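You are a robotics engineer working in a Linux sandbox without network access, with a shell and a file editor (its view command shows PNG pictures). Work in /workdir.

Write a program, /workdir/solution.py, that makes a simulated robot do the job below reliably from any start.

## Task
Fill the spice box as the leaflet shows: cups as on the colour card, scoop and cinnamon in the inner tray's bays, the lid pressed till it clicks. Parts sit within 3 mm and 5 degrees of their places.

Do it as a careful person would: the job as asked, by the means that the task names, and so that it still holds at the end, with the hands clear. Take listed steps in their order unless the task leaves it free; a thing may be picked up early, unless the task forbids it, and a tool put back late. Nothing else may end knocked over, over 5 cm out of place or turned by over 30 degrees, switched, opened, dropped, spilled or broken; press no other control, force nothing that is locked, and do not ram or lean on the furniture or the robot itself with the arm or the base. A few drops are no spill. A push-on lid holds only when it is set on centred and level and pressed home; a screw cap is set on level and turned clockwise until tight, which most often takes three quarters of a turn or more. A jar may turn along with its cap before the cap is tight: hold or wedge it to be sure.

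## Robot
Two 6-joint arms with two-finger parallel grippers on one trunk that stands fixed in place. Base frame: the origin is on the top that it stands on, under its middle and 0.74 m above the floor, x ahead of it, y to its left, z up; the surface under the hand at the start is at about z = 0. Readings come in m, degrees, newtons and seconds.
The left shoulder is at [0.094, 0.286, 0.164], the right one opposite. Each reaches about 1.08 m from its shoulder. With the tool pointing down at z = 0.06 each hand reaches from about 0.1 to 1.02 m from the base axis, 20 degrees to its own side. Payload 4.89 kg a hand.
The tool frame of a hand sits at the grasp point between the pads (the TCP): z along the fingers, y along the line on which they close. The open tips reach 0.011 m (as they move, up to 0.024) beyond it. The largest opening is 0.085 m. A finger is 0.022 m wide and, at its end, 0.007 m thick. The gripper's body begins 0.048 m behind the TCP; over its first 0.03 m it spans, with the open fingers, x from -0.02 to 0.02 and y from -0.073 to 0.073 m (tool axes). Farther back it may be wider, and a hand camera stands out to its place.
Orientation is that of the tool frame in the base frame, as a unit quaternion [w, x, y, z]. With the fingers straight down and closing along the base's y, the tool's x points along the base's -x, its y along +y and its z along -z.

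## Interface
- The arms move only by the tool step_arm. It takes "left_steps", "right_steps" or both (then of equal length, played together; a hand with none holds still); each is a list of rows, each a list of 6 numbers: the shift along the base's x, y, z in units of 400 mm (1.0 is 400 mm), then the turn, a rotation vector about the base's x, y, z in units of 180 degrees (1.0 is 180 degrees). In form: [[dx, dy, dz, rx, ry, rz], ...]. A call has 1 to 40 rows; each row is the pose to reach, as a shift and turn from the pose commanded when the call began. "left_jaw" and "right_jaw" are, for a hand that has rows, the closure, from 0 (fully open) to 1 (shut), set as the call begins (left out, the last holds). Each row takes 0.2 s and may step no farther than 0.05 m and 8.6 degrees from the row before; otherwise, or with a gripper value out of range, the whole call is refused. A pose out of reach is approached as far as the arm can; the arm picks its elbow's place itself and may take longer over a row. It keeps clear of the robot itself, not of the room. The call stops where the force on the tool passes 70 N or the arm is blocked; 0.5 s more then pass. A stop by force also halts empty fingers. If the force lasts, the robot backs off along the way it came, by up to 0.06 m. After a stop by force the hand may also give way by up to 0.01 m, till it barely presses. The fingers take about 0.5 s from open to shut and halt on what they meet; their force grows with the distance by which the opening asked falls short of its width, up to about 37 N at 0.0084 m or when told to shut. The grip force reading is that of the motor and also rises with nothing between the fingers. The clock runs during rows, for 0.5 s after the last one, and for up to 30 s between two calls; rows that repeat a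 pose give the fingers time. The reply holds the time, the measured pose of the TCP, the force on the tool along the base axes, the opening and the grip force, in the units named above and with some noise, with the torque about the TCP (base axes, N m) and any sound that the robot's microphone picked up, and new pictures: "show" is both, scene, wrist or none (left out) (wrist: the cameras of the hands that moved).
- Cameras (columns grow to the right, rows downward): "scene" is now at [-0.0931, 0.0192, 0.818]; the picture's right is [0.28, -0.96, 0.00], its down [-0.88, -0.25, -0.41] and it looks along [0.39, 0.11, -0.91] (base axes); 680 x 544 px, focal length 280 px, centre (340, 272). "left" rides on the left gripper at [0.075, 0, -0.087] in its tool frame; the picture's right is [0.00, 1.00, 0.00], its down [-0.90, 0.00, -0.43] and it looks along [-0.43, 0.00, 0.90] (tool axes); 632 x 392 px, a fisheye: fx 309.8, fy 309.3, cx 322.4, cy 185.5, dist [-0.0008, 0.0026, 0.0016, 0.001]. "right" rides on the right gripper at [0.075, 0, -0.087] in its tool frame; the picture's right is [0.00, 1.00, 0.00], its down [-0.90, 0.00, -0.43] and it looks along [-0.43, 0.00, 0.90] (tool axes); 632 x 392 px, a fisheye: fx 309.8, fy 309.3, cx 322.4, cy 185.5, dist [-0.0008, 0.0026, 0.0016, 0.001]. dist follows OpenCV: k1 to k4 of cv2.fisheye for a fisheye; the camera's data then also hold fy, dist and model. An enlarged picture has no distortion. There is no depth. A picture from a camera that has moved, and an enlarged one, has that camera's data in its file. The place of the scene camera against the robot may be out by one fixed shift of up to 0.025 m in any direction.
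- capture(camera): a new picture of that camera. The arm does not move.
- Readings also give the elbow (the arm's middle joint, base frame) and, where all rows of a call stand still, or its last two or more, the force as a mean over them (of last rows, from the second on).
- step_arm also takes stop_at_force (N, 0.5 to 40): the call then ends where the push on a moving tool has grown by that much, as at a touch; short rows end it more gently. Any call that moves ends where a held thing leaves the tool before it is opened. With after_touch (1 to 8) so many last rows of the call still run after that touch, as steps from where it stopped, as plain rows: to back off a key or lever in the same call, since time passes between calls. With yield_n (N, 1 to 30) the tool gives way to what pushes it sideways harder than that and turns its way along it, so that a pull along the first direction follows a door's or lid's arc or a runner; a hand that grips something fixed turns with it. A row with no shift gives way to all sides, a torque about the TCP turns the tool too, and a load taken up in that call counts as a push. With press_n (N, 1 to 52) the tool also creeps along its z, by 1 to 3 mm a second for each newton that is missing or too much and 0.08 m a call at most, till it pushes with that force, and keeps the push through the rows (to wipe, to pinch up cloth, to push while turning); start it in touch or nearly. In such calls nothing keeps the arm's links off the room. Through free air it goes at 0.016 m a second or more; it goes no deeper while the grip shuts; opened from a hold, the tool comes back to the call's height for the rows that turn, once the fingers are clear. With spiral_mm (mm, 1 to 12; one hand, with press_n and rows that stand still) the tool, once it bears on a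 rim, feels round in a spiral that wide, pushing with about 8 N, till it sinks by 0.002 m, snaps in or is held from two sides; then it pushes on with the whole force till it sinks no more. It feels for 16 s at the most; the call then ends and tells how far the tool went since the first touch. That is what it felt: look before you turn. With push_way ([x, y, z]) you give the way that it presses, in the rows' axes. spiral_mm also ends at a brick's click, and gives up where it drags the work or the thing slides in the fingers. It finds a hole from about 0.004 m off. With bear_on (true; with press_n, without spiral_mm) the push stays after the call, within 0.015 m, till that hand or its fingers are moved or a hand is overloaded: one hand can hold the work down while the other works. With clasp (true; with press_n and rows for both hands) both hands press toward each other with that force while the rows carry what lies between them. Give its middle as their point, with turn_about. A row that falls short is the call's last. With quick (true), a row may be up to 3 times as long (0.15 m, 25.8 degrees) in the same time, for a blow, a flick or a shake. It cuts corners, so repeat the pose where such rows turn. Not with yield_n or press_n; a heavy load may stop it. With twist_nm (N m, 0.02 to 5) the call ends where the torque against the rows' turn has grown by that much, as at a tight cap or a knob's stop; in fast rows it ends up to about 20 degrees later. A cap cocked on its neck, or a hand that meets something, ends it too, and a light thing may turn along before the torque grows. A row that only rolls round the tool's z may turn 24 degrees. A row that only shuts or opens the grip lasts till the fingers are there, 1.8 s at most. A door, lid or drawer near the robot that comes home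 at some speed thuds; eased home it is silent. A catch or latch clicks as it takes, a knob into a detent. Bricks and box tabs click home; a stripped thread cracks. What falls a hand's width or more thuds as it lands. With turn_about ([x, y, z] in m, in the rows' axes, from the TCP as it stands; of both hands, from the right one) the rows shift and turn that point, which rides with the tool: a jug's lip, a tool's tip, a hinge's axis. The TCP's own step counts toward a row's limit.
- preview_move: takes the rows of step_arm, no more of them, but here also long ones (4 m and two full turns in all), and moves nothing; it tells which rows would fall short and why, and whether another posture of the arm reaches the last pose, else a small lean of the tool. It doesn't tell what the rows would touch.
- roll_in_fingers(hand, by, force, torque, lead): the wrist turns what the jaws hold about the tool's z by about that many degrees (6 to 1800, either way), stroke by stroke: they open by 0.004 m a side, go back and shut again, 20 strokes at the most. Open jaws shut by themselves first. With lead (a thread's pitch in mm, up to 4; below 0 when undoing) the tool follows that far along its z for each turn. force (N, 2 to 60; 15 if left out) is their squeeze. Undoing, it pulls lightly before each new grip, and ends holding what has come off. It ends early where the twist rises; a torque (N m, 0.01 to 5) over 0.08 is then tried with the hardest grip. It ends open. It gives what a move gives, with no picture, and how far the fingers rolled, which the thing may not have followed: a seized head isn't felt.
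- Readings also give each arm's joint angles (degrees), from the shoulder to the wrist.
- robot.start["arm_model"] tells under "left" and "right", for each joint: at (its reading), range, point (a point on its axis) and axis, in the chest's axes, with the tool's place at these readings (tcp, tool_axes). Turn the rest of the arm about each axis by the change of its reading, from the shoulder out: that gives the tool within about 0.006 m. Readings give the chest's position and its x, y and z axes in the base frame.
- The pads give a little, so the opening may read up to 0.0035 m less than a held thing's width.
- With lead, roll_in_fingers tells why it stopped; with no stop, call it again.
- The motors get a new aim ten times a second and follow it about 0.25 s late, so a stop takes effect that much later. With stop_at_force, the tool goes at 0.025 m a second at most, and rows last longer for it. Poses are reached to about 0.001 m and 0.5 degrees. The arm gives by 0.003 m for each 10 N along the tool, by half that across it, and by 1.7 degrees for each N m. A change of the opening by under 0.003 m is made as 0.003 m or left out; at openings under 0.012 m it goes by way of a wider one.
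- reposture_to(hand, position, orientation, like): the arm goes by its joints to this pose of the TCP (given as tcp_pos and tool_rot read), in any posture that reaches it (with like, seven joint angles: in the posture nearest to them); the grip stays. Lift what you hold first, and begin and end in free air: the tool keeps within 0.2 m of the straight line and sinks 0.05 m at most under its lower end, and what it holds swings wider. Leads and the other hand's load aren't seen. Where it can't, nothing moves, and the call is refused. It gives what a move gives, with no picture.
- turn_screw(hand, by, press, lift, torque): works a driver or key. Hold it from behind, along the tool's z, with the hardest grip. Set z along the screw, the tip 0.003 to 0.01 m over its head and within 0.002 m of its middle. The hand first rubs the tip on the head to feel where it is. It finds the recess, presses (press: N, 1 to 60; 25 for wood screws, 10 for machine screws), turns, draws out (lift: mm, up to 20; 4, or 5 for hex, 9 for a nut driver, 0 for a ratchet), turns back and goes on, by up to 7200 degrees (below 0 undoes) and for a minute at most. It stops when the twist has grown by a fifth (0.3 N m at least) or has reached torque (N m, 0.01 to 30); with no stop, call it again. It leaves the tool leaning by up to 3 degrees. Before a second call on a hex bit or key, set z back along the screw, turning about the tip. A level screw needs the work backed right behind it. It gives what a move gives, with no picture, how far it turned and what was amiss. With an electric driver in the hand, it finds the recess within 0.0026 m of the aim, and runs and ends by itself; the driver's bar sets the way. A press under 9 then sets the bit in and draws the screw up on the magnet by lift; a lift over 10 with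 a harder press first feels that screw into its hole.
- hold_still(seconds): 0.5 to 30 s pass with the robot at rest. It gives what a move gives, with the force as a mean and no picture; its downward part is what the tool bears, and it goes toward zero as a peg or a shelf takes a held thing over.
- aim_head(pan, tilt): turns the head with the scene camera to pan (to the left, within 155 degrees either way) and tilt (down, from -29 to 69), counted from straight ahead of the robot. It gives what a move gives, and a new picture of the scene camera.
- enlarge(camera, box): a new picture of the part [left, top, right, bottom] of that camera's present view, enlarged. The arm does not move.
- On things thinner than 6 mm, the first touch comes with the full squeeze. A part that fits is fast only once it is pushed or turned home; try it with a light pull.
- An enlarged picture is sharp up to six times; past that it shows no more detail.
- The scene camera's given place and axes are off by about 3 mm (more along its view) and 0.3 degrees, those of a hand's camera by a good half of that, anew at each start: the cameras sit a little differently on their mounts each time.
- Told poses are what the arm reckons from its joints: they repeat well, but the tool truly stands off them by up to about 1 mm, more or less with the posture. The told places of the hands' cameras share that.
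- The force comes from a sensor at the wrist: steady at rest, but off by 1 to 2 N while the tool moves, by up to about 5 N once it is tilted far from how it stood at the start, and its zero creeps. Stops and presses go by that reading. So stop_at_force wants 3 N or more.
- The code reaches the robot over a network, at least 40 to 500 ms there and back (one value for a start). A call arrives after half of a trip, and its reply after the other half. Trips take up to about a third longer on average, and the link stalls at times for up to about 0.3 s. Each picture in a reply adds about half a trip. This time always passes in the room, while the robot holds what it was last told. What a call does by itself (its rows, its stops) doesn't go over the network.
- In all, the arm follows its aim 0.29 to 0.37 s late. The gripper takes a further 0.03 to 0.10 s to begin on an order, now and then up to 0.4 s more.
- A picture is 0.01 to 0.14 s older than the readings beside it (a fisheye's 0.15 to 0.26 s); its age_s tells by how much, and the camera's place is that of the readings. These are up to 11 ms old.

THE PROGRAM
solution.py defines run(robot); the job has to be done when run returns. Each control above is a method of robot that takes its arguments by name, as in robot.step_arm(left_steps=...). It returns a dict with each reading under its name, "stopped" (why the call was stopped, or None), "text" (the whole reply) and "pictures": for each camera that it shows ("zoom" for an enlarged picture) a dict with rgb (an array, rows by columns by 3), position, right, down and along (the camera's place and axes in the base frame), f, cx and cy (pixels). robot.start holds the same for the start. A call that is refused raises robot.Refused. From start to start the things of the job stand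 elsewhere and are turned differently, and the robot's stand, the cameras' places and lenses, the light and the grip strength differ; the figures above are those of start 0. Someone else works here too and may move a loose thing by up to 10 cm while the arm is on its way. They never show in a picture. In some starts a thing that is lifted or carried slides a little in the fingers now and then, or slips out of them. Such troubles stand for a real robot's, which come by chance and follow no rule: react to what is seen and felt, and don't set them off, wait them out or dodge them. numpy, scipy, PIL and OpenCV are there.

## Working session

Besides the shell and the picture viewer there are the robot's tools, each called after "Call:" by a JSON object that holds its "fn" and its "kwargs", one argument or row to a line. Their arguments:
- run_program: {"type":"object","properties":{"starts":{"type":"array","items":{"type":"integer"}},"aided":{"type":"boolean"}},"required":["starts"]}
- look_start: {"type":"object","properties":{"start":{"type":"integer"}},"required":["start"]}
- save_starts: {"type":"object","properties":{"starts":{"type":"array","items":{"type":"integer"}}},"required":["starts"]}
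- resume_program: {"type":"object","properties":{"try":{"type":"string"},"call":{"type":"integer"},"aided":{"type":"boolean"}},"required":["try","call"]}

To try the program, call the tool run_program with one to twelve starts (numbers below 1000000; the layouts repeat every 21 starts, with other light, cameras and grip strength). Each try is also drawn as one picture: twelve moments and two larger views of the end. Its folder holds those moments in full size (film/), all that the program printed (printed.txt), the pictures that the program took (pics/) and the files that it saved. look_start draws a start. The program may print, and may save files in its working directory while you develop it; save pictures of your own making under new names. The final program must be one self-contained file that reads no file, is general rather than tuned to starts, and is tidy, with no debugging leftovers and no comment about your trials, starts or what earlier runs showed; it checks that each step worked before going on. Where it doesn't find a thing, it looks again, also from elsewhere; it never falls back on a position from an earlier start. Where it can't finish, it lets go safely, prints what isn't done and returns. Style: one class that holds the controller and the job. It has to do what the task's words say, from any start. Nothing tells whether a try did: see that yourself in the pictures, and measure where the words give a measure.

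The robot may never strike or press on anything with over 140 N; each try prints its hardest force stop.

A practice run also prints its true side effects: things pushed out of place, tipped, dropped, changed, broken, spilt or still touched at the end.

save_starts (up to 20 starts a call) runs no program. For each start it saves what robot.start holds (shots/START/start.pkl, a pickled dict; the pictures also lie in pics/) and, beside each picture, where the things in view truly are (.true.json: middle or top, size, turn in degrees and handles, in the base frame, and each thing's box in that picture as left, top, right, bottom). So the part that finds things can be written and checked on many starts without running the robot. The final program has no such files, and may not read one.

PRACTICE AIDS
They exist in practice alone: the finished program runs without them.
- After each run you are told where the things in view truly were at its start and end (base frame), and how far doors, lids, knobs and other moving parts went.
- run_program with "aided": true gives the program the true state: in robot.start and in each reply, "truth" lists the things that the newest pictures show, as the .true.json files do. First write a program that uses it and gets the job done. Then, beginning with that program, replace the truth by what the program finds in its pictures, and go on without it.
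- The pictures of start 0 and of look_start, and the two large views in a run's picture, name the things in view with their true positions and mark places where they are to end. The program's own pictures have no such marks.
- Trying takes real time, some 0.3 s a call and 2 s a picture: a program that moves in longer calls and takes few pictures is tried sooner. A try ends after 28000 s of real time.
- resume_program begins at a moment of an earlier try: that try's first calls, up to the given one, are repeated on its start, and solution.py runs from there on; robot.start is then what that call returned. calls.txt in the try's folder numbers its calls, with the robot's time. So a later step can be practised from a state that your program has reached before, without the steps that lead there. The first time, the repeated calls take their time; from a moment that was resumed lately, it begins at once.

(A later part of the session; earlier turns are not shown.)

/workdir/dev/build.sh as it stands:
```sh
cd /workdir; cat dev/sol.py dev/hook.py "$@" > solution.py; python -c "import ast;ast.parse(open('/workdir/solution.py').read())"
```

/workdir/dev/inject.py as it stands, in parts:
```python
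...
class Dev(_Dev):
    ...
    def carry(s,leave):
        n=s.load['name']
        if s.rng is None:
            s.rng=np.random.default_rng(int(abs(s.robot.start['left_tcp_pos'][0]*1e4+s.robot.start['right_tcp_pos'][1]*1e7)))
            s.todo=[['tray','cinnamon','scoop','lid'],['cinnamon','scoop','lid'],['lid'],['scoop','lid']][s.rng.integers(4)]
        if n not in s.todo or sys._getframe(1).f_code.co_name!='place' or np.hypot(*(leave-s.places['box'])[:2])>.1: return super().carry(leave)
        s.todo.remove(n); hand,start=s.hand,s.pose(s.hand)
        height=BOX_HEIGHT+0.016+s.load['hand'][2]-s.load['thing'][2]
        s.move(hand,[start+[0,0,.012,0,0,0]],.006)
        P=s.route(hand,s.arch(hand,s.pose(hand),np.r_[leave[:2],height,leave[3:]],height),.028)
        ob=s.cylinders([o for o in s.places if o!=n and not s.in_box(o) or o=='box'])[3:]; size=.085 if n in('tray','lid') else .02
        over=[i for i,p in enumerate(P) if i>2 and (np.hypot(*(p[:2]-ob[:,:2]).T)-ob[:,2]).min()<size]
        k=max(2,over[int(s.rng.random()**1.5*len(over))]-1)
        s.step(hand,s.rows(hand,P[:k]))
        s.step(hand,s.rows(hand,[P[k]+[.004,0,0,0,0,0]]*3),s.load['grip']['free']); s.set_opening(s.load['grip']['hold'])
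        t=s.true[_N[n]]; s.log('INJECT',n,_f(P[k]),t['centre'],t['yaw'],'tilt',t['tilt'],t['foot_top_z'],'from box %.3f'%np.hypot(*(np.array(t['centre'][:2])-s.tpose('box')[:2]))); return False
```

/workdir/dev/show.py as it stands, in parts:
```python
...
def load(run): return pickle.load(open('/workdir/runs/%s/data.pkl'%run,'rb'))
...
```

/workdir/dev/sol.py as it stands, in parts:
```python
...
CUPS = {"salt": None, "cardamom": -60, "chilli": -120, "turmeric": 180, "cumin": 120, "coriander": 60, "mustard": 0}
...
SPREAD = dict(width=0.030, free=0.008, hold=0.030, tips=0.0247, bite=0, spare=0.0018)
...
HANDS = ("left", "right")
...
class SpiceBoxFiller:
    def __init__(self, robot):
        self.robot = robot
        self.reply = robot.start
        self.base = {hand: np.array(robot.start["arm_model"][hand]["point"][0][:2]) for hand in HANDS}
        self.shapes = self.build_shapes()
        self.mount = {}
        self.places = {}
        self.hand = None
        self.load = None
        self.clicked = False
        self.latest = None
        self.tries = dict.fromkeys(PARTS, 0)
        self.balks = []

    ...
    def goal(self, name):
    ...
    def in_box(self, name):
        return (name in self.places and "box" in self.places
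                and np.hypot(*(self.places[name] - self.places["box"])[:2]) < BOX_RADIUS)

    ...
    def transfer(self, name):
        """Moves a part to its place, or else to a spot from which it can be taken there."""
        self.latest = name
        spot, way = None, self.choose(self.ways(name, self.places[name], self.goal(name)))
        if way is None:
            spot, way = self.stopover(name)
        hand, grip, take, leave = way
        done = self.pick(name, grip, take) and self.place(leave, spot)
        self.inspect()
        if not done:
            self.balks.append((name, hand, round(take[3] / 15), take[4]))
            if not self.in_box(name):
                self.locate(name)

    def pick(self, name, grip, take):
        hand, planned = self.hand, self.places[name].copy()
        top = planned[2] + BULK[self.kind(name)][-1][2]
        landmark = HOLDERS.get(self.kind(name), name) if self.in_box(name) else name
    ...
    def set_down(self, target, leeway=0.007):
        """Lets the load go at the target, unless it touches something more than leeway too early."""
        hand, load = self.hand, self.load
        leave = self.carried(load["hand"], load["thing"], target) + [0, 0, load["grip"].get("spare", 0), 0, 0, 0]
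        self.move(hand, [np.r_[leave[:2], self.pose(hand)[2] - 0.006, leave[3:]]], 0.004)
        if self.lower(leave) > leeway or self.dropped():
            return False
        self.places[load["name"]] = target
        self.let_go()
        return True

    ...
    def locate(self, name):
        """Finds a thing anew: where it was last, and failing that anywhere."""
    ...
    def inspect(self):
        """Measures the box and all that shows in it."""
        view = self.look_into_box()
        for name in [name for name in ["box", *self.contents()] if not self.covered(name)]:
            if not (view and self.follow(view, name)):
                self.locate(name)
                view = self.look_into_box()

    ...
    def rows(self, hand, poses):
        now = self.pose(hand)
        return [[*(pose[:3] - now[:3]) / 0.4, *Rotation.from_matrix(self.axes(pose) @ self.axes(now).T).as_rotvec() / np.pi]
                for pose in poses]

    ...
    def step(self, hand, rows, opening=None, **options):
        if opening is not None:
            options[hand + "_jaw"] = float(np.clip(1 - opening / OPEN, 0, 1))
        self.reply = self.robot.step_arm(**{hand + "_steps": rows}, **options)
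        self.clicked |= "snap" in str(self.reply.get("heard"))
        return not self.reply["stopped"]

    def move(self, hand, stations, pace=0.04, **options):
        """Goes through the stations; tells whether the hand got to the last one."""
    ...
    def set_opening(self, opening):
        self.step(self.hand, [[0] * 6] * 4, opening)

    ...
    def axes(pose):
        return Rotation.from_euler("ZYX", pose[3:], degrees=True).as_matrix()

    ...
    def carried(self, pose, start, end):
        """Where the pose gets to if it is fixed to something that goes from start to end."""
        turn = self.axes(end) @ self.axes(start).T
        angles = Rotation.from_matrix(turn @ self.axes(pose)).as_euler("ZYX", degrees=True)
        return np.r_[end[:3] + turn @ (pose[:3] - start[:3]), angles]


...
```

```bash
cd /workdir; sed -n 450,900p dev/sol.py
```

```text
            box = np.r_[state[6:], box[2:]]
            fits = [self.measure(self.remounted(view, state[:6]), "box", box) for view in views]
            if len(views) > 1 and all(seen is not None and np.abs(seen - box)[:2].max() < 0.0015 for seen in fits):
                self.mount[hand] = state[:6]
                self.note("box", box)
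                return
            self.locate("box")
        raise RuntimeError("the box cannot be measured")

    def look_into_box(self, yaws=None):
        view = self.look(self.hand, self.places["box"][:3] + [0, 0, BOX_HEIGHT], 0.23, yaws)
        return view and self.closer(view, "box", self.places["box"])

    def look(self, hand, point, distance, yaws=None):
        """A picture with the point in the free part of the hand camera's view, or None."""
        self.change_to(hand)
        facing, posts, poses = self.bearing(point[:2] - self.base[hand]), self.cylinders([]), []
        for lean in (10, 19, 27, 35, 43):
            for yaw in facing + np.arange(-90, 91, 30) if yaws is None else yaws:
                pose = np.array([0, 0, 0, yaw, lean, 0.0])
                pose[:3] = point - self.axes(pose) @ DOWN @ (EYE + distance * SIGHT)
                room = np.linalg.norm(self.hand_points(pose, OPEN)[:, None, :2] - posts[:, :2], axis=2) - posts[:, 2]
                if self.in_reach(hand, pose) and room.min() > 0.03:
                    poses.append((abs(lean - 19) + 0.1 * abs(yaw - (facing if yaws is None else yaws[0])), pose))
        for _, pose in sorted(poses, key=lambda entry: entry[0])[:14]:
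            if self.can_visit(hand, pose):
                self.move(hand, [self.raised(self.pose(hand), CRUISE)], 0.02)
                self.travel(hand, pose, opening=OPEN)
                return self.picture()
        return None

    def picture(self):
        self.reply = self.robot.hold_still(seconds=0.5)
        view = self.view_of(self.robot.capture(camera=self.hand)["pictures"][self.hand])
        grid = self.plane(view["position"], 0.3, 0, 0.005)
        tints = self.sample(view, grid)[self.visible(view, grid)] @ TINT
        warm = tints[(tints[:, 0] > 0.12) & (tints[:, 0] < 0.5)]
        view["wood"] = np.median(warm if len(warm) else tints, 0)
        return view

    def closer(self, view, name, pose):
        """An enlarged picture of the thing."""
        pixels = self.project(view, self.outline(view, name, pose)[0])
        size = view["log"].shape[1::-1]
        half = min(0.55 * np.ptp(pixels, axis=0).max() + 12, min(size) / 2)
        middle = np.clip((pixels.min(0) + pixels.max(0)) / 2, half, np.subtract(size, half))
        box = [int(edge) for edge in (*(middle - half), *(middle + half))]
        return self.view_of(self.robot.enlarge(camera=self.hand, box=box)["pictures"]["zoom"]) | {"wood": view["wood"]}

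    def view_of(self, picture):
        pose = self.pose(self.hand)
        view = dict(picture, log=np.log(picture["rgb"].astype(np.float32) + 12),
                    axes=np.array([picture["right"], picture["down"], picture["along"]]).T,
                    tcp=pose[:3], tool=self.axes(pose) @ DOWN, opening=self.opening(),
                    height_slack=0.0007 if self.hand in self.mount else 0.003)
        return self.remounted(view, self.mount.get(self.hand, np.zeros(6)))

    @staticmethod
    def remounted(view, mount):
        return dict(view, position=view["position"] + view["tool"] @ mount[:3],
                    axes=Rotation.from_rotvec(view["tool"] @ mount[3:]).as_matrix() @ view["axes"])

    # ------------------------------------------------------------------ reading pictures

    def build_shapes(self):
        """For each thing: the mix of log colours that falls across its edges, the edges, and a patch of its colour.

        An edge is cut across at many points.  Each cut has five corners: x, y, z and the edge's normal.
        """
        def cuts(points, normals, profile):
            out, z = np.array(profile + profile[-1:] * (5 - len(profile))).T
            return np.array([np.c_[point + out[:, None] * normal, z, [normal] * 5] for point, normal in zip(points, normals)])

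        def circle(radius, *heights, side=1, count=48, x=0.0, gap=0):
            out = self.heading(np.linspace(gap, 360 - gap, 2 * count + 1)[1::2])
            return cuts(out * radius + [x, 0], out * side, [(0, z) for z in heights])

        def lines(x, y, length, apart, normal, profile, side=1):
            marks = np.linspace(-0.5, 0.5, max(3, int(length / 0.004)))[:, None] * length * self.heading(normal + 90)
            return np.vstack([cuts(marks + [x, y] + out * apart / 2, [out * side] * len(marks), profile)
                              for out in self.heading(np.array([normal, normal + 180]))])

        bays = [lines(0, y, length - 0.009, apart + side * 0.0036, normal, [(0, 0.008)], side)
                for y in (-BAY_OFFSET, BAY_OFFSET) for side in (-1, 1)
                for length, apart, normal in ((0.087, 0.037, 90), (0.037, 0.087, 0))]
        sticks = [(0.0094, 0.0026), (0.010, 0.005), (0.0094, 0.0074), (0.0042, 0.0165), (0.003, 0.0177)]
        shapes = {
            "box": ((-1, 0, 1), [circle(0.0918, BOX_HEIGHT, count=120)]),
            "cup": ((0, 0, 0.8), [circle(0.0277, 0.038), circle(0.0259, 0.038, side=-1)]),
            "salt": ((0, 0, 1.2), [circle(0.0275, 0.038), circle(0.0257, 0.038, 0.024, side=-1)]),
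            "tray": ((1, 0, -0.5), [circle(0.0877, 0.010, count=72), circle(0.0825, 0.010, side=-1, count=72), *bays]),
            "cinnamon": ((1.6, -1.6, 0), [lines(0, 0, 0.066, 0, 90, sticks),
                                          lines(0, 0, 0.012, 0.072, 0, [(0, 0.003), (0, 0.010)]),
                                          lines(0, 0, 0.005, 0.003, 0, [(0, 0.0185)], side=-1)]),
            "scoop": ((-0.5, 1.3, 0), [lines(0.0135, 0, 0.040, 0.011, 90, [(0, 0.011), (0, 0.006)]),
                                       lines(0, 0, 0.004, 0.073, 0, [(0, 0.010), (0, 0.006)])[:3],
                                       circle(0.0135, 0.014, count=16, x=-0.0235, gap=40),
                                       circle(0.0113, 0.014, side=-1, count=16, x=-0.0235)]),
            "lid": ((-0.6, 0, 1.2), [circle(0.0945, 0.016, 0.001, count=90), circle(0.0704, 0.016, side=-1, count=72)]),
        }
        patches = {"cup": np.vstack([circle(radius, 0.034, count=16) for radius in (0.008, 0.016)]),
                   "cinnamon": lines(0, 0, 0.055, 0.006, 90, [(0, 0.015)]),
                   "scoop": lines(0.0135, 0, 0.032, 0.004, 90, [(0, 0.012)])}
        return {name: dict(mix=np.float32(mix), edges=np.vstack(edges), patch=patches.get(self.kind(name)))
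                for name in THINGS for mix, edges in [shapes.get(name, shapes["cup"])]}

    @staticmethod
    def plane(centre, half, height, cell):
        marks = np.arange(-half, half, cell)
        return np.stack(np.broadcast_arrays(centre[0] + marks[:, None], centre[1] + marks, height), -1)

    @staticmethod
    def project(view, points):
        x, y, z = np.moveaxis((points - view["position"]) @ view["axes"], -1, 0)
        if view.get("model") == "fisheye":
            off = np.hypot(x, y) + 1e-9
            angle = np.arctan2(off, z)
            scale = angle * np.polyval([*view["dist"][::-1], 1], angle ** 2) / off
        else:
            scale = 1 / np.maximum(z, 1e-3)
        return np.stack([view["cx"] + view["f"] * x * scale, view["cy"] + view.get("fy", view["f"]) * y * scale], -1)

    def sample(self, view, points):
        pixels = (self.project(view, points) - 0.5).astype(np.float32)
        return cv2.remap(view["log"], pixels[..., 0], pixels[..., 1], cv2.INTER_LINEAR, borderMode=cv2.BORDER_REPLICATE)

    def visible(self, view, points):
        """Which points lie in the picture and not behind the box's wall or the hand's own fingers."""
        middle = np.array(view["log"].shape[1::-1]) / 2
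        rays = points - view["position"]
        seen = (np.abs(self.project(view, points) - middle) < middle - 3).all(-1)
        seen &= rays @ view["axes"][:, 2] > 0.55 * np.linalg.norm(rays, axis=-1)
        if "box" in self.places:
            level = points + rays * np.maximum(BOX_HEIGHT - 0.004 - points[..., 2:], 0) / rays[..., 2:]
            seen &= np.equal(*(np.linalg.norm(at[..., :2] - self.places["box"][:2], axis=-1) < 0.089 for at in (points, level)))
        eye, rays = (view["position"] - view["tcp"]) @ view["tool"], rays @ view["tool"]
        for x in (0.013, 0, -0.013):
            share = (x - eye[0]) / np.minimum(rays[..., 0], -1e-6)
            beside = np.abs(eye[1] + share * rays[..., 1]) - view["opening"] / 2
            rise = self.tip(view["opening"]) - eye[2] - share * rays[..., 2]
            finger = (rise > -0.002) & (beside > -0.003) & (beside < np.interp(rise, FINGER_RISE, FINGER_THICKNESS) + 0.003)
            seen &= ~((share < 1) & (finger | (rise > 0.052)))
        return seen

    def colour_fits(self, view, name, pose):
        """Whether the colour there is the thing's, and nearer to that than to what it might be taken for."""
        if name not in COLOURS:
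            return True
        points = self.shapes[name]["patch"][:, 0, :3] @ self.axes(pose).T + pose[:3]
        tints = self.sample(view, points[None])[0][self.visible(view, points)] @ TINT - view["wood"]
        if len(tints) < len(points) / 3:
            return False
        misses = {other: np.linalg.norm((np.median(tints, 0) - COLOURS[other]) / TINT_SCATTER)
                  for other in (CUPS if name in CUPS else (name, "table"))}
        return misses[name] <= min(2.5, *misses.values())

    def candidates(self, view, name, floor):
        """Likely poses of a thing at the height floor: where the picture's edges run along its outline."""
        edges = self.shapes[name]["edges"][:, 1]
        grid = self.plane(view["position"], 0.85 * view["position"][2], floor + np.median(edges[:, 2]), CELL / 2)
        rows, columns = np.gradient(cv2.GaussianBlur(self.sample(view, grid), (0, 0), 1) @ TINT / TINT_SCATTER, axis=(0, 1))
        *grain, strength = (cv2.GaussianBlur(image.sum(-1), (0, 0), 1)[::2, ::2]
                            for image in (rows ** 2 - columns ** 2, 2 * rows * columns, rows ** 2 + columns ** 2))
        grid = grid[::2, ::2]
        seen = self.visible(view, grid).astype(np.float32)
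        grain *= seen / (strength + 0.01)
        size = int(np.hypot(*edges[:, :2].T).max() / CELL) + 4
        best, yaws = np.full(seen.shape, -1.0), np.zeros(seen.shape)
        for yaw in range(0, SYMMETRY.get(name, 1), 6):
            cells = edges[:, :2] @ self.axes([0, 0, 0, yaw, 0, 0])[:2, :2].T / CELL
            blobs = np.exp(-(np.arange(-size, size + 1) - cells[..., None]) ** 2 / 1.5)
            doubled = self.heading(2 * (yaw + self.bearing(edges[:, 3:].T)))
            stencil = np.float32([(blobs[:, 0].T * share) @ blobs[:, 1] for share in doubled.T])
            weight = np.hypot(*stencil)
            across, along, shown = (cv2.filter2D(image, -1, kernel, borderType=cv2.BORDER_CONSTANT)
                                    for image, kernel in zip((*grain, seen), (*stencil, weight)))
            score = (across + along) / np.maximum(shown, 0.7 * weight.sum())
            yaws[score > best] = yaw
            best = np.maximum(best, score)
        peaks = sorted(zip(*np.nonzero((best == ndimage.maximum_filter(best, 21)) & (best > 0.3))), key=lambda peak: -best[peak])
        return [np.array([*grid[peak][:2], floor, yaws[peak], 0, 0]) for peak in peaks[:15]]

    def find(self, view, name):
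        """Searches a picture for a thing, and notes its place once an enlarged picture bears it out."""
        seat = SEAT[self.kind(name)]
        for floor in (0, seat) if seat > 0.01 and self.tries[name] else (0,):
            for guess in self.candidates(view, name, floor):
                guess = self.measure(view, name, self.grounded(name, guess), 0.4, 0.8)
                if guess is not None and self.colour_fits(view, name, guess):
                    close = self.closer(view, name, guess)
                    pose = self.measure(close, name, guess, 0.6, 0.8)
                    if pose is not None and self.colour_fits(close, name, pose):
                        self.places[name] = pose
                        return True
        return False

    def measure(self, view, name, guess, needed=0.5, shown=0.3):
        """The pose of a thing that stands near the guess, or None if it is not there.

        The needed share of its outline has to agree, of which at least the share shown counts as visible.
        """
        pose, agreement = self.fit(view, name, guess, shown)
        return np.r_[pose[:2], guess[2], pose[3], 0, 0] if agreement >= needed else None

    def outline(self, view, name, pose):
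        """The thing's edge points as the camera sees them, their normals, and its upward axis."""
        edges, turn = self.shapes[name]["edges"], self.axes(pose)
        rays = edges[..., :3] - (view["position"] - pose[:3]) @ turn
        outermost = edges[np.arange(len(edges)), ((rays[..., :2] * edges[..., 3:]).sum(-1) / rays[..., 2]).argmin(1)]
        return outermost[:, :3] @ turn.T + pose[:3], outermost[:, 3:] @ turn[:, :2].T, turn[:, 2]

    def trace(self, view, name, pose, reach):
        """Finds the edge in the picture near each visible point of the outline.

        Gives the points, the planes through camera and edge, the points' distances from them and the edges' strength.
        """
        points, normals, up = self.outline(view, name, pose)
        steps = np.arange(-reach - 0.002, reach + 0.0021, 0.0002)
        along = np.cross(normals, up)
        probes = points[:, None] + steps[:, None] * normals[:, None]
        profile = np.mean([self.sample(view, probes + aside * along[:, None]) for aside in (-0.001, 0, 0.001)], 0)
        fall = -5 * ndimage.gaussian_filter1d(profile @ self.shapes[name]["mix"], 2.5, order=1)
        fall *= ((fall > np.roll(fall, 1, 1)) & (fall >= np.roll(fall, -1, 1)) & (fall > 0)
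                 & (np.abs(steps) <= reach) & self.visible(view, probes))
        found = np.arange(len(points)), (fall * np.exp(-(steps / reach) ** 2)).argmax(1)
        planes = np.cross(probes[found] - view["position"], along)
        planes /= np.linalg.norm(planes, axis=1, keepdims=True)
        misses = (planes * (points - view["position"])).sum(1)
        seen = self.visible(view, points)
        return points[seen], planes[seen], misses[seen], fall[found][seen]

    @staticmethod
    def solve(slopes, misses, strength, drift, slack, reach):
        """A robust least squares step; slack tells how far each unknown is likely to drift from its guess."""
        step = np.zeros(len(slack))
        for _ in range(5):
            weights = np.clip(strength / 0.2, 0, 1) / (1 + ((misses + slopes @ step) / (0.7 * reach)) ** 2) ** 2 * 1e6
            step = -np.linalg.solve((slopes.T * weights) @ slopes + np.diag(slack ** -2.0),
                                    (slopes.T * weights) @ misses + drift / slack ** 2)
        return step

    def fit(self, view, name, guess, shown=0.3):
        """The best pose near the guess and its agreement; long things are also tried farther along."""
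        starts = [guess + shift * self.axes(guess)[:, 0] @ np.eye(3, 6) for shift in (0, -0.008, 0.008)]
        return max((self.settle(view, name, start, shown) for start in starts[:3 if name in LONG else 1]),
                   key=lambda result: result[1])

    def settle(self, view, name, guess, shown):
        """Draws the thing's outline onto its edges.

        Gives the pose and the share of the outline that agrees; for long things, of their ends or their sides.
        """
        pose, slack = guess.copy(), np.array([0.01, 0.01, view["height_slack"], 10, 0.01, 0.01])
        for reach in (0.007, 0.004, 0.002, 0.0015):
            points, planes, misses, strength = self.trace(view, name, pose, reach)
            hinges = np.radians([[0, 0, 1], [*self.heading(pose[3] + 90), 0], self.axes(pose)[:, 0]])
            slopes = np.c_[planes, np.cross(points - pose[:3], planes) @ hinges.T]
            step = self.solve(slopes, misses, strength, pose - guess, slack, reach)
            pose += step
        tolerance = 0.0006 + 0.6 * np.linalg.norm(pose[:3] - view["position"]) / view["f"]
        agrees = (np.abs(misses + slopes @ step) < tolerance) & (strength > 0.04)
        shares = self.heading(self.bearing(planes.T) - pose[3]) ** 2
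        whole = (self.shapes[name]["edges"][:, 0, 3:] ** 2).sum(0)
        agreeing, counted = agrees @ shares, np.maximum(shares.sum(0), shown * whole)
        return pose, (agreeing / counted).min() if name in LONG else agreeing.sum() / counted.sum()

    # ------------------------------------------------------------------ moving

    def pose(self, hand):
        w, *vector = self.reply[hand + "_tool_rot"]
        turn = Rotation.from_matrix(Rotation.from_quat([*vector, w]).as_matrix() @ DOWN)
        return self.unwound(hand, np.r_[self.reply[hand + "_tcp_pos"], turn.as_euler("ZYX", degrees=True)])

    def opening(self):
        return self.reply[self.hand + "_gripper_width"]

    def wrist(self, hand, pose):
        """Where the wrist stands, seen from above and from the arm's base."""
        return self.backed(pose, 0.242)[:2] - self.base[hand]

    def arm_bearing(self, hand, pose):
        wrist = self.wrist(hand, pose)
        aside = np.degrees(np.arcsin(min(1, 0.134 / np.hypot(*wrist))))
        return self.bearing(wrist) + (aside if hand == "left" else -aside)

    def unwound(self, hand, pose):
        """The same pose, with the yaw counted as the last joint has to turn for it."""
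        bearing = self.arm_bearing(hand, pose)
        return np.r_[pose[:3], bearing + self.wrap(pose[3] - bearing), pose[4:]]

    def in_reach(self, hand, pose):
        return (WRIST_NEAREST < np.hypot(*self.wrist(hand, pose)) < WRIST_FARTHEST
                and abs(self.wrap(pose[3] - self.arm_bearing(hand, pose))) < 160)

    def arch(self, hand, start, end, height=CRUISE):
        """Stations up from start, across and down to end; a wide swing goes round the front of the base."""
        start, top = (self.unwound(hand, self.raised(pose, height)) for pose in (start, end))
        first, last = (self.bearing(self.wrist(hand, pose)) for pose in (start, top))
        middle = (start + top) / 2
        middle[:2] += 0.3 * self.heading((first + last) / 2) - self.wrist(hand, middle)
        return [start, middle, top, end] if abs(last - first) > 110 else [start, top, end]

    def route(self, hand, stations, pace, turn=8.0):
        """Evenly paced poses through the stations that keep the wrist away from the arm's base."""
        stations, poses = [self.unwound(hand, station) for station in stations], []
        for start, end in zip(stations, stations[1:]):
            line = np.linspace(start, end, 31)
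            wrists = np.array([self.wrist(hand, pose) for pose in line])
            radii = np.hypot(*wrists.T)
            least = np.minimum(0.28, np.min([radii[i] + 0.4 * np.hypot(*(wrists - wrists[i]).T) for i in (0, -1)], 0))
            line[:, :2] += wrists * np.maximum(0, least / radii - 1)[:, None]
            moves = np.diff(line, axis=0)
            effort = np.r_[0, np.cumsum(np.maximum(np.linalg.norm(moves[:, :3], axis=1) / pace,
                                                   np.linalg.norm(moves[:, 3:], axis=1) / turn) + 1e-9)]
            marks = np.linspace(0, effort[-1], int(effort[-1] + 1.99))[1:]
            poses += list(np.transpose([np.interp(marks, effort, column) for column in line.T]))
        return poses

    def rows(self, hand, poses):
        now = self.pose(hand)
        return [[*(pose[:3] - now[:3]) / 0.4, *Rotation.from_matrix(self.axes(pose) @ self.axes(now).T).as_rotvec() / np.pi]
                for pose in poses]

    def can_visit(self, hand, *ends):
        """Whether the arm can go to these poses in turn, with a little height to spare."""
        stations = [self.pose(hand)]
        for end in ends:
            stations += self.arch(hand, stations[-1], end - [0, 0, 0.006, 0, 0, 0])
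        rows = self.rows(hand, self.route(hand, stations, 0.12, 35) + stations[-1:])
        try:
            return "every row is in reach" in self.robot.preview_move(**{hand + "_steps": rows})["text"]
        except self.robot.Refused:
            return False

    def step(self, hand, rows, opening=None, **options):
        if opening is not None:
            options[hand + "_jaw"] = float(np.clip(1 - opening / OPEN, 0, 1))
        self.reply = self.robot.step_arm(**{hand + "_steps": rows}, **options)
        self.clicked |= "snap" in str(self.reply.get("heard"))
        return not self.reply["stopped"]

    def move(self, hand, stations, pace=0.04, **options):
        """Goes through the stations; tells whether the hand got to the last one."""
        poses = self.route(hand, [self.pose(hand), *stations], pace)
        if not poses and "opening" in options:
            poses = stations[-1:]
        for first in range(0, len(poses), 38):
            part = poses[first:first + 38]
            if (not self.step(hand, self.rows(hand, part + part[-1:]), **options)
                    or np.linalg.norm(self.pose(hand)[:3] - part[-1][:3]) > 0.005):
                return False
        return True

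    def travel(self, hand, end, **options):
        return self.move(hand, self.arch(hand, self.pose(hand), end), **options)

    def lower(self, end):
        """Goes down gently till end or a touch; gives the height that is left."""
        near = end + [0, 0, np.clip(self.pose(self.hand)[2] - end[2], 0, 0.008), 0, 0, 0]
        free = self.move(self.hand, [near], 0.005, stop_at_force=4)
        for _ in range(3):
            drop = end[2] - self.pose(self.hand)[2]
            if free and abs(drop) > 0.0005:
                free = self.step(self.hand, [[0, 0, min(row / 4, 1) * drop / 0.4, 0, 0, 0] for row in range(1, 6)], stop_at_force=4)
        return self.pose(self.hand)[2] - end[2]

    def set_opening(self, opening):
        self.step(self.hand, [[0] * 6] * 4, opening)

    def change_to(self, hand):
        if self.hand != hand:
            other = HANDS[hand == "left"]
            self.travel(other, PARKED[other])
            self.hand = hand

    def use(self, hand):
        self.change_to(hand)
        if hand not in self.mount:
            self.calibrate()
            self.change_to(hand)

    # ------------------------------------------------------------------ geometry

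    @staticmethod
    def kind(name):
        return "cup" if name in CUPS else name

    @staticmethod
    def tip(opening):
        """How far the fingertips reach beyond the TCP."""
        return np.interp(opening, [0.021, 0.035, 0.047, 0.059, OPEN], [0.0243, 0.0232, 0.0215, 0.0193, 0.011])

    @staticmethod
    def heading(angle):
        return np.stack([np.cos(np.radians(angle)), np.sin(np.radians(angle))], -1)

    @staticmethod
    def bearing(vector):
        return np.degrees(np.arctan2(vector[1], vector[0]))

    @staticmethod
    def wrap(angle, period=360):
        return (angle + period / 2) % period - period / 2

    @staticmethod
    def axes(pose):
        return Rotation.from_euler("ZYX", pose[3:], degrees=True).as_matrix()

    def backed(self, pose, distance):
        return np.r_[pose[:3] + distance * self.axes(pose)[:, 2], pose[3:]]

    def raised(self, pose, height):
        """The pose drawn back along the fingers till it is at least that high."""
        return self.backed(pose, max(0, height - pose[2]) / self.axes(pose)[2, 2])

    def carried(self, pose, start, end):
        """Where the pose gets to if it is fixed to something that goes from start to end."""
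        turn = self.axes(end) @ self.axes(start).T
        angles = Rotation.from_matrix(turn @ self.axes(pose)).as_euler("ZYX", degrees=True)
        return np.r_[end[:3] + turn @ (pose[:3] - start[:3]), angles]


def run(robot):
    SpiceBoxFiller(robot).run()
```

```bash
cd /workdir; cat dev/bias.py; python dev/bias.py '023_*'; python dev/bias.py '022_*'; grep -n -E "JUMP|STOP|LOCATE|FAILED" runs/023_start59/log.txt | head -20
```

```text
# first placements of cups: error measured by inspect, in the hand's frame
import re,glob,sys,numpy as np
A=[]
for g in sys.argv[1:]:
  for f in sorted(glob.glob('/workdir/runs/%s/log.txt'%g)):
    out={}; 
    for l in open(f):
        m=re.search(r'PICK (\w+) (\w+) w ([\d.]+)',l)
        if m: n,h,w=m.groups(); yaw=None
        m=re.search(r'let go \[(.*?)\]',l)
        if m: yaw=float(m.group(1).split()[3])
        if '  inspect ' in l and yaw is not None:
            m=re.search(n[:4]+r'\((\S+) ([^ )]+)',l)
            if m:
                e=np.array([float(x) for x in m.groups()]); c,s=np.cos(np.radians(yaw)),np.sin(np.radians(yaw))
                r=np.array([c*e[0]+s*e[1],-s*e[0]+c*e[1]]); k='cup' if w=='0.03' else n
                out.setdefault((h,k),[]).append(r); A.append((k,*r))
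            yaw=None
    print(f[14:-8],' '.join('%s:%s±%s'%(k[0][0],np.mean(v,0).round(1),np.std(v,0).round(1)) for k,v in out.items() if k[1]=='cup'))
for k in ('cup','tray','cinnamon','scoop','lid'):
    a=np.array([x[1:] for x in A if x[0]==k]); print(k,len(a),a.mean(0).round(2),a.std(0).round(2),np.percentile(np.hypot(*a.T),[50,90,100]).round(1))
023_start25 l:[0.8 1. ]±[0.9 0.5]
023_start42 l:[0.4 0.5]±[0.7 0.4]
023_start44 l:[0.2 0.8]±[0.8 1. ]
023_start45 l:[ 0.7 -0.3]±[0.7 0.4]
023_start47 l:[0.5 0.1]±[0.4 0.2]
023_start49 l:[1.4 0.2]±[0.6 0.3]
023_start50 l:[ 1.2 -0.2]±[0.8 0.6]
023_start55 l:[0.2 0.9]±[0.8 0.3]
023_start56 l:[0.  0.9]±[0.5 0.7]
023_start57 l:[-0.2 -0. ]±[0.7 0.2]
023_start58 l:[0.3 0.9]±[0.6 0.3]
023_start59 l:[-0.   0.3]±[0.7 0.5]
cup 95 [0.52 0.4 ] [0.85 0.7 ] [1.1 2.  2.8]
tray 6 [0.56 0.31] [0.2  0.23] [0.7 0.9 1.1]
cinnamon 4 [0. 0.] [0.7  0.54] [1.  1.1 1.1]
scoop 2 [-0.59 -0.46] [0.39 0.36] [0.8 1.2 1.3]
022_start1 l:[0.4 0.1]±[0.3 0.4] r:[ 0.7 -0.1]±[0.5 0.1]
022_start10 l:[0.6 0.3]±[0.5 0.4]
022_start11 l:[0.3 0.2]±[0.8 0.8]
022_start23 l:[-0.1  0.8]±[0.5 0.7]
022_start24 l:[ 0.7 -1. ]±[0.5 0.5]
022_start25 
022_start27 l:[0.1 0.1]±[0.7 0.5]
022_start33 l:[0.7 0.6]±[0.7 1.1]
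022_start38 l:[0.3 0.2]±[0.6 0.6]
022_start39 l:[0.6 0.1]±[0.6 0.6]
022_start40 l:[ 0.5 -0.3]±[0.8 0.4]
022_start9 l:[0.3 0.3]±[0.6 0.3]
cup 82 [0.44 0.13] [0.67 0.79] [1.  1.7 2.5]
tray 11 [0.19 0.3 ] [0.46 0.4 ] [0.7 0.9 1. ]
cinnamon 13 [-0.22 -0.04] [1.   0.41] [0.9 1.8 1.9]
scoop 12 [-0.5   0.24] [0.7  0.82] [1.1 1.5 2. ]
lid 11 [ 0.31 -0.06] [0.36 0.53] [0.6 1.1 1.1]
20:  66  113.7   JUMP spice box [0.217, 0.132, 0.037] 3.0 -> [0.164, 0.127, 0.037] 4.0 tilt 0
26:  76  137.3   PLACE FAILED
28:  81  141.5 LOCATE box
31:  91  152.5 LOCATE salt/workdir/dev/bias.py:21: RuntimeWarning: Mean of empty slice.
  a=np.array([x[1:] for x in A if x[0]==k]); print(k,len(a),a.mean(0).round(2),a.std(0).round(2),np.percentile(np.hypot(*a.T),[50,90,100]).round(1))
numpy/_core/_methods.py:144: RuntimeWarning: invalid value encountered in scalar divide
  ret = ret.dtype.type(ret / rcount)
numpy/_core/_methods.py:222: RuntimeWarning: Degrees of freedom <= 0 for slice
  ret = _var(a, axis=axis, dtype=dtype, out=out, ddof=ddof,
numpy/_core/_methods.py:180: RuntimeWarning: invalid value encountered in divide
  arrmean = um.true_divide(arrmean, div, out=arrmean,
numpy/_core/_methods.py:214: RuntimeWarning: invalid value encountered in scalar divide
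  ret = ret.dtype.type(ret / rcount)
Traceback (most recent call last):
  File "/workdir/dev/bias.py", line 21, in <module>
    a=np.array([x[1:] for x in A if x[0]==k]); print(k,len(a),a.mean(0).round(2),a.std(0).round(2),np.percentile(np.hypot(*a.T),[50,90,100]).round(1))
                                                                                                                 ~~~~~~~~^^^^^^
TypeError: hypot() takes from 2 to 3 positional arguments but 0 were given
```

```bash
cd /workdir; grep -E "PICK|rel seen|inspect|calib" runs/023_start50/log.txt | cut -c1-220 | head -70
```

```text
  58   73.6 calib left [ 2.2 -0.7 -2.8] [0.02 0.06 0.01] err(1.2 0.5 0.0)
  60   73.6 PICK salt left w 0.03 [0.2765 0.2007 0.0490 -60 0]
  77  106.0   rel seen [ -1.2   0.9 -48.9] held [  0.6  -0.9 -48.9   1. ] down [  0.8  -0.8 -48.5   1. ] open [  0.7  -0.8 -50.6   0. ] track [ 0.6 -0.   1.6]
  82  109.3   fit #25 inspect salt [0.2058 0.0439 0.0036 0 0] q 0.78 d(0.8 -1.8 -0.4 0.0 0.0 0.0) err(0.8 0.9 -0.4)
  82  109.3   inspect salt(0.8 -1.8)
  84  109.3 PICK salt left w 0.03 [0.2058 0.0439 0.0530 -75 0]
 101  139.8   rel seen [ -1.8   0.7 -48.7] held [ -0.1   0.2 -48.6   0. ] down [ -0.2  -0.3 -48.4   0. ] open [  1.1   0.4 -50.4   0. ] track [ 0.5 -0.1  1.7]
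 106  143.2   fit #30 inspect salt [0.2067 0.0439 0.0036 0 0] q 0.82 d(1.7 -1.7 -0.4 0.0 0.0 0.0) err(0.7 0.9 -0.4)
 106  143.2   inspect salt(1.7 -1.7)
 108  143.2 PICK salt left w 0.03 [0.2067 0.0439 0.0530 -75 0]
 126  175.6   rel seen [ -2.2   0.7 -49.3] held [ -0.4  -0.7 -50.    1. ] down [  0.2  -1.2 -49.6   1. ] open [  0.1  -1.2 -51.5   0. ] track [ 0.3 -0.2  2.3]
 131  179.0   fit #35 inspect salt [0.2049 0.0439 0.0036 0 0] q 0.77 d(-0.3 -1.8 -0.4 0.0 0.0 0.0) err(0.9 0.9 -0.4)
 131  179.0   inspect salt(-0.3 -1.8)
 133  179.0 PICK salt left w 0.03 [0.2049 0.0439 0.0530 -75 0]
 152  213.1   rel seen [ -1.8   0.3 -48.6] held [  0.5   0.2 -48.6   0. ] down [  0.3   0.  -48.3   0. ] open [  0.3   0.  -50.2   0. ] track [-0.  -0.7  1.7]
 157  216.5   fit #40 inspect salt [0.2059 0.0434 0.0035 1 0] q 0.77 d(0.7 -2.2 -0.5 0.0 0.0 0.0) err(0.9 0.4 -0.5)
 157  216.5   inspect salt(0.7 -2.2)
 159  216.5 PICK cardamom left w 0.054 [0.2020 0.3709 0.0330 -15 25]
 168  230.4   inspect salt(0.8 -2.2)
 175  236.1 PICK cardamom left w 0.054 [0.1900 0.3203 0.0328 -45 20]
 192  268.6   rel seen [ -4.6   1.  -32.7] held [ -3.6   0.4 -32.9   0. ] down [ -3.4  -0.  -32.6   0. ] open [ -3.4   0.1 -32.6   0. ] track [-0.   0.2 -0.1]
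 197  272.7   inspect salt(0.8 -2.2)
 199  272.7 PICK cardamom left w 0.03 [0.2800 0.2800 0.0490 -60 0]
 217  308.2   rel seen [ -1.3   1.  -48.6] held [  0.2  -0.3 -48.5   0. ] down [  0.5   0.1 -48.7   0. ] open [  0.5   0.2 -50.8   0. ] track [-0.4 -0.   2.1]
 222  311.5   fit #55 inspect box [0.2051 0.0457 -0.0000 0 0] q 1.00 d(0.2 -0.4 -0.0 -0.0 0.0 0.0) err(1.1 0.7 -0.0)
 222  311.5   fit #55 inspect cardamom [0.2344 -0.0060 0.0044 -45 -0] q 0.78 d(-0.1 -0.6 0.4 0.0 -0.0 -0.0) err(0.4 1.0 0.4)
 222  311.5   inspect salt(0.8 -2.2) card(-0.1 -0.6)
 224  311.5 PICK chilli left w 0.03 [0.3323 0.3453 0.0490 -75 0]
 241  346.1   rel seen [-388.8  -39.4 -139.1] held [  1.   -1.1 -49.1   1. ] down [  1.2  -0.6 -49.6   1. ] open [  1.7  -1.4 -50.6   0. ] track [ 0.4 -0.4  1.4]
 246  350.3   fit #60 inspect chilli [0.1743 -0.0061 0.0044 -45 -0] q 0.87 d(-1.2 -0.4 0.4 -0.0 -0.0 -0.0) err(1.3 0.9 0.4)
 246  350.3   inspect salt(0.7 -2.3) card(-0.0 -0.6) chil(-1.2 -0.4)
 248  350.3 PICK turmeric left w 0.03 [0.4155 0.4699 0.0490 -120 0]
 265  386.4   rel seen [ -0.2  -0.  -49.4] held [  0.5  -0.4 -49.9   1. ] down [  1.   -0.8 -49.9   1. ] open [  0.   -0.8 -50.9   0. ] track [0.  0.3 1.5]
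 270  392.2   fit #65 inspect box [0.2051 0.0456 0.0001 0 0] q 1.00 d(-0.1 0.7 0.1 -0.0 0.0 0.0) err(1.1 0.6 0.1)
 270  392.2   fit #65 inspect turmeric [0.1466 0.0466 0.0041 -60 0] q 0.79 d(0.5 1.0 0.1 -0.0 0.0 -0.0) err(0.6 0.6 0.1)
 270  392.2   inspect salt(0.8 -2.2) card(0.0 -0.6) chil(-1.2 -0.4) turm(0.5 1.0)
 272  392.2 PICK cumin left w 0.03 [0.4545 0.3001 0.0490 -45 0]
 289  426.4   rel seen [ -0.4   0.7 -49.1] held [  1.3  -0.2 -49.3   0. ] down [  1.3  -0.6 -48.6   0. ] open [  1.3  -0.6 -50.5   0. ] track [ 0.2 -0.2  1.5]
 294  429.7   fit #70 inspect box [0.2049 0.0457 -0.0001 0 -0] q 0.99 d(0.3 -0.5 -0.1 -0.0 -0.0 0.0) err(0.9 0.7 -0.1)
 294  429.7   fit #70 inspect cumin [0.1757 0.0957 0.0043 -14 0] q 0.77 d(0.3 -1.1 0.3 0.0 0.0 0.0) err(0.7 0.7 0.3)
 294  429.7   inspect salt(0.8 -2.2) card(0.0 -0.6) chil(-1.1 -0.4) turm(0.6 1.0) cumi(0.3 -1.1)
 297  429.7 PICK coriander left w 0.054 [0.1156 0.2114 0.0318 -75 10]
 314  462.5   rel seen [ -1.6   1.4 -32.3] held [ -0.6  -0.3 -32.4   0. ] down [ -0.3  -0.5 -32.6   0. ] open [ -0.3  -0.5 -32.5   0. ] track [0.1 0.1 0.3]
 319  466.3   inspect salt(0.7 -2.2) card(0.1 -0.6) chil(-1.1 -0.5) turm(0.4 1.0) cumi(0.3 -1.1)
 321  466.3 PICK coriander left w 0.03 [0.0800 0.1600 0.0490 -75 0]
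 340  502.5   rel seen [ -1.4   0.5 -48.4] held [  0.9   0.1 -48.5   1. ] down [  1.5   0.2 -48.2   1. ] open [  1.6   0.1 -50.2   0. ] track [-0.2  0.3  1.8]
 346  508.0   fit #80 inspect box [0.2049 0.0456 0.0000 0 0] q 0.99 d(-0.6 -0.4 0.0 -0.0 0.0 0.0) err(0.9 0.6 0.0)
 346  508.0   fit #80 inspect coriander [0.2341 0.0955 0.0040 -30 -0] q 0.90 d(-0.3 -1.2 -0.0 -0.0 -0.0 0.0) err(1.1 0.5 -0.0)
 346  508.0   inspect salt(0.8 -2.3) card(0.0 -0.6) chil(-1.1 -0.4) turm(0.5 1.0) cumi(0.3 -1.1) cori(-0.3 -1.2)
 348  508.0 PICK mustard left w 0.03 [0.4477 0.1425 0.0490 -30 0]
 365  540.8   rel seen [  0.7   1.6 -48.7] held [  1.7   0.6 -48.5   1. ] down [  1.1   0.9 -49.2   1. ] open [  1.1   0.9 -50.2   0. ] track [-0.2 -0.1  1.5]
 370  545.4   fit #85 inspect mustard [0.2648 0.0456 0.0043 30 -0] q 0.81 d(0.8 -0.0 0.3 0.0 -0.0 -0.0) err(0.8 0.6 0.3)
 370  545.4   inspect salt(0.8 -2.2) card(-0.0 -0.6) chil(-1.2 -0.4) turm(0.4 0.9) cumi(0.3 -1.1) cori(-0.4 -1.2) must(0.8 -0.0)
 387  573.0 calib right [ 1.   0.2 -2.5] [-0.01  0.02  0.  ] err(0.7 0.4 0.0)
 389  573.0 PICK tray right w 0.021 [0.2023 -0.2084 0.0353 75 0]
 407  606.8   rel seen [ -0.3   0.3 -35.7] held [  0.1   0.4 -36.5   0. ] down [  0.1   0.  -36.1   0. ] open [  0.1   0.  -36.    0. ] track [-0.1 -0.1  0.4]
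 413  613.4   inspect tray(0.2 0.2 -0.4d)
 415  613.4 PICK cinnamon right w 0.072 [0.4713 -0.3313 0.0220 -29 0]
 432  647.7   rel seen [ -1.1   0.1 -22.2] held [ -0.8   0.5 -22.5   0. ] down [ -0.2   0.2 -21.5   0. ] open [ -0.2   0.2 -22.5   0. ] track [0.1 0.2 0.3]
 438  654.0   fit #101 inspect tray [0.2051 0.0454 0.0413 90 -0] q 0.95 d(0.5 0.3 -0.7 0.0 -0.0 -0.0) err(0.1 0.4 -0.7 -0.4deg)
 438  654.0   fit #101 inspect cinnamon [0.2483 0.0449 0.0450 89 0] q 0.83 d(1.0 -0.2 -0.0 -0.6 0.0 0.0) err(0.3 -0.1 -0.0 -0.0deg)
 438  654.0   inspect tray(0.1 0.2 -0.4d) cinn(1.0 -0.3 -0.6d)
 440  654.0 PICK scoop right w 0.012 [0.1971 -0.3777 0.0326 49 35]
 459  690.8   rel seen [ -99.2  107.5 -122. ] held [-17.6  -0.  -36.    5. ] down [-17.1  -0.1 -32.3   0. ] open [-17.2   0.1 -31.    0. ] track [-0.2 -0.  -0.1]
```

```bash
cd /workdir; cp dev/sol.py dev/sol_v3.py; python - <<'E'
s=open('dev/sol.py').read()
s=s.replace("""        self.mount = {}
""","""        self.mount = {}
        self.cup_bias = {hand: np.zeros(3) for hand in HANDS}
""")
s=s.replace("""        self.inspect()
        if not done:
            self.balks.append((name, hand, round(take[3] / 15), take[4]))
            if not self.in_box(name):
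                self.locate(name)
""","""        self.inspect()
        miss = (self.places[name] - self.goal(name))[:3]
        if not done:
            self.balks.append((name, hand, round(take[3] / 15), take[4]))
            if not self.in_box(name):
                self.locate(name)
        elif name in CUPS and np.linalg.norm(miss) < 0.004:
            self.cup_bias[hand] += 0.4 * miss @ self.axes(leave)
""")
s=s.replace("""        leave = self.carried(load["hand"], load["thing"], target) + [0, 0, load["grip"].get("spare", 0), 0, 0, 0]
""","""        leave = self.carried(load["hand"], load["thing"], target)
        if load["grip"] is SPREAD:
            leave[:3] += [0, 0, SPREAD["spare"]] - self.axes(leave) @ self.cup_bias[hand]
""")
open('dev/sol.py','w').write(s)
s=open('dev/inject.py').read()
s=s.replace("""        s.step(hand,s.rows(hand,P[:k]))
        s.step(hand,s.rows(hand,[P[k]+[.004,0,0,0,0,0]]*3),s.load['grip']['free']); s.set_opening(s.load['grip']['hold'])""","""        s.move(hand,P[:k],.028)
        s.step(hand,s.rows(hand,[(P[k-1]+P[k])/2,P[k],P[k]]),s.load['grip']['free']); s.set_opening(s.load['grip']['hold'])""")
open('dev/inject.py','w').write(s)
E
sh dev/build.sh dev/inject.py; tail -8 dev/inject.py | cut -c1-200
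```

```text
        s.move(hand,[start+[0,0,.012,0,0,0]],.006)
        P=s.route(hand,s.arch(hand,s.pose(hand),np.r_[leave[:2],height,leave[3:]],height),.028)
        ob=s.cylinders([o for o in s.places if o!=n and not s.in_box(o) or o=='box'])[3:]; size=.085 if n in('tray','lid') else .02
        over=[i for i,p in enumerate(P) if i>2 and (np.hypot(*(p[:2]-ob[:,:2]).T)-ob[:,2]).min()<size]
        k=max(2,over[int(s.rng.random()**1.5*len(over))]-1)
        s.move(hand,P[:k],.028)
        s.step(hand,s.rows(hand,[(P[k-1]+P[k])/2,P[k],P[k]]),s.load['grip']['free']); s.set_opening(s.load['grip']['hold'])
        t=s.true[_N[n]]; s.log('INJECT',n,_f(P[k]),t['centre'],t['yaw'],'tilt',t['tilt'],t['foot_top_z'],'from box %.3f'%np.hypot(*(np.array(t['centre'][:2])-s.tpose('box')[:2]))); return False
```

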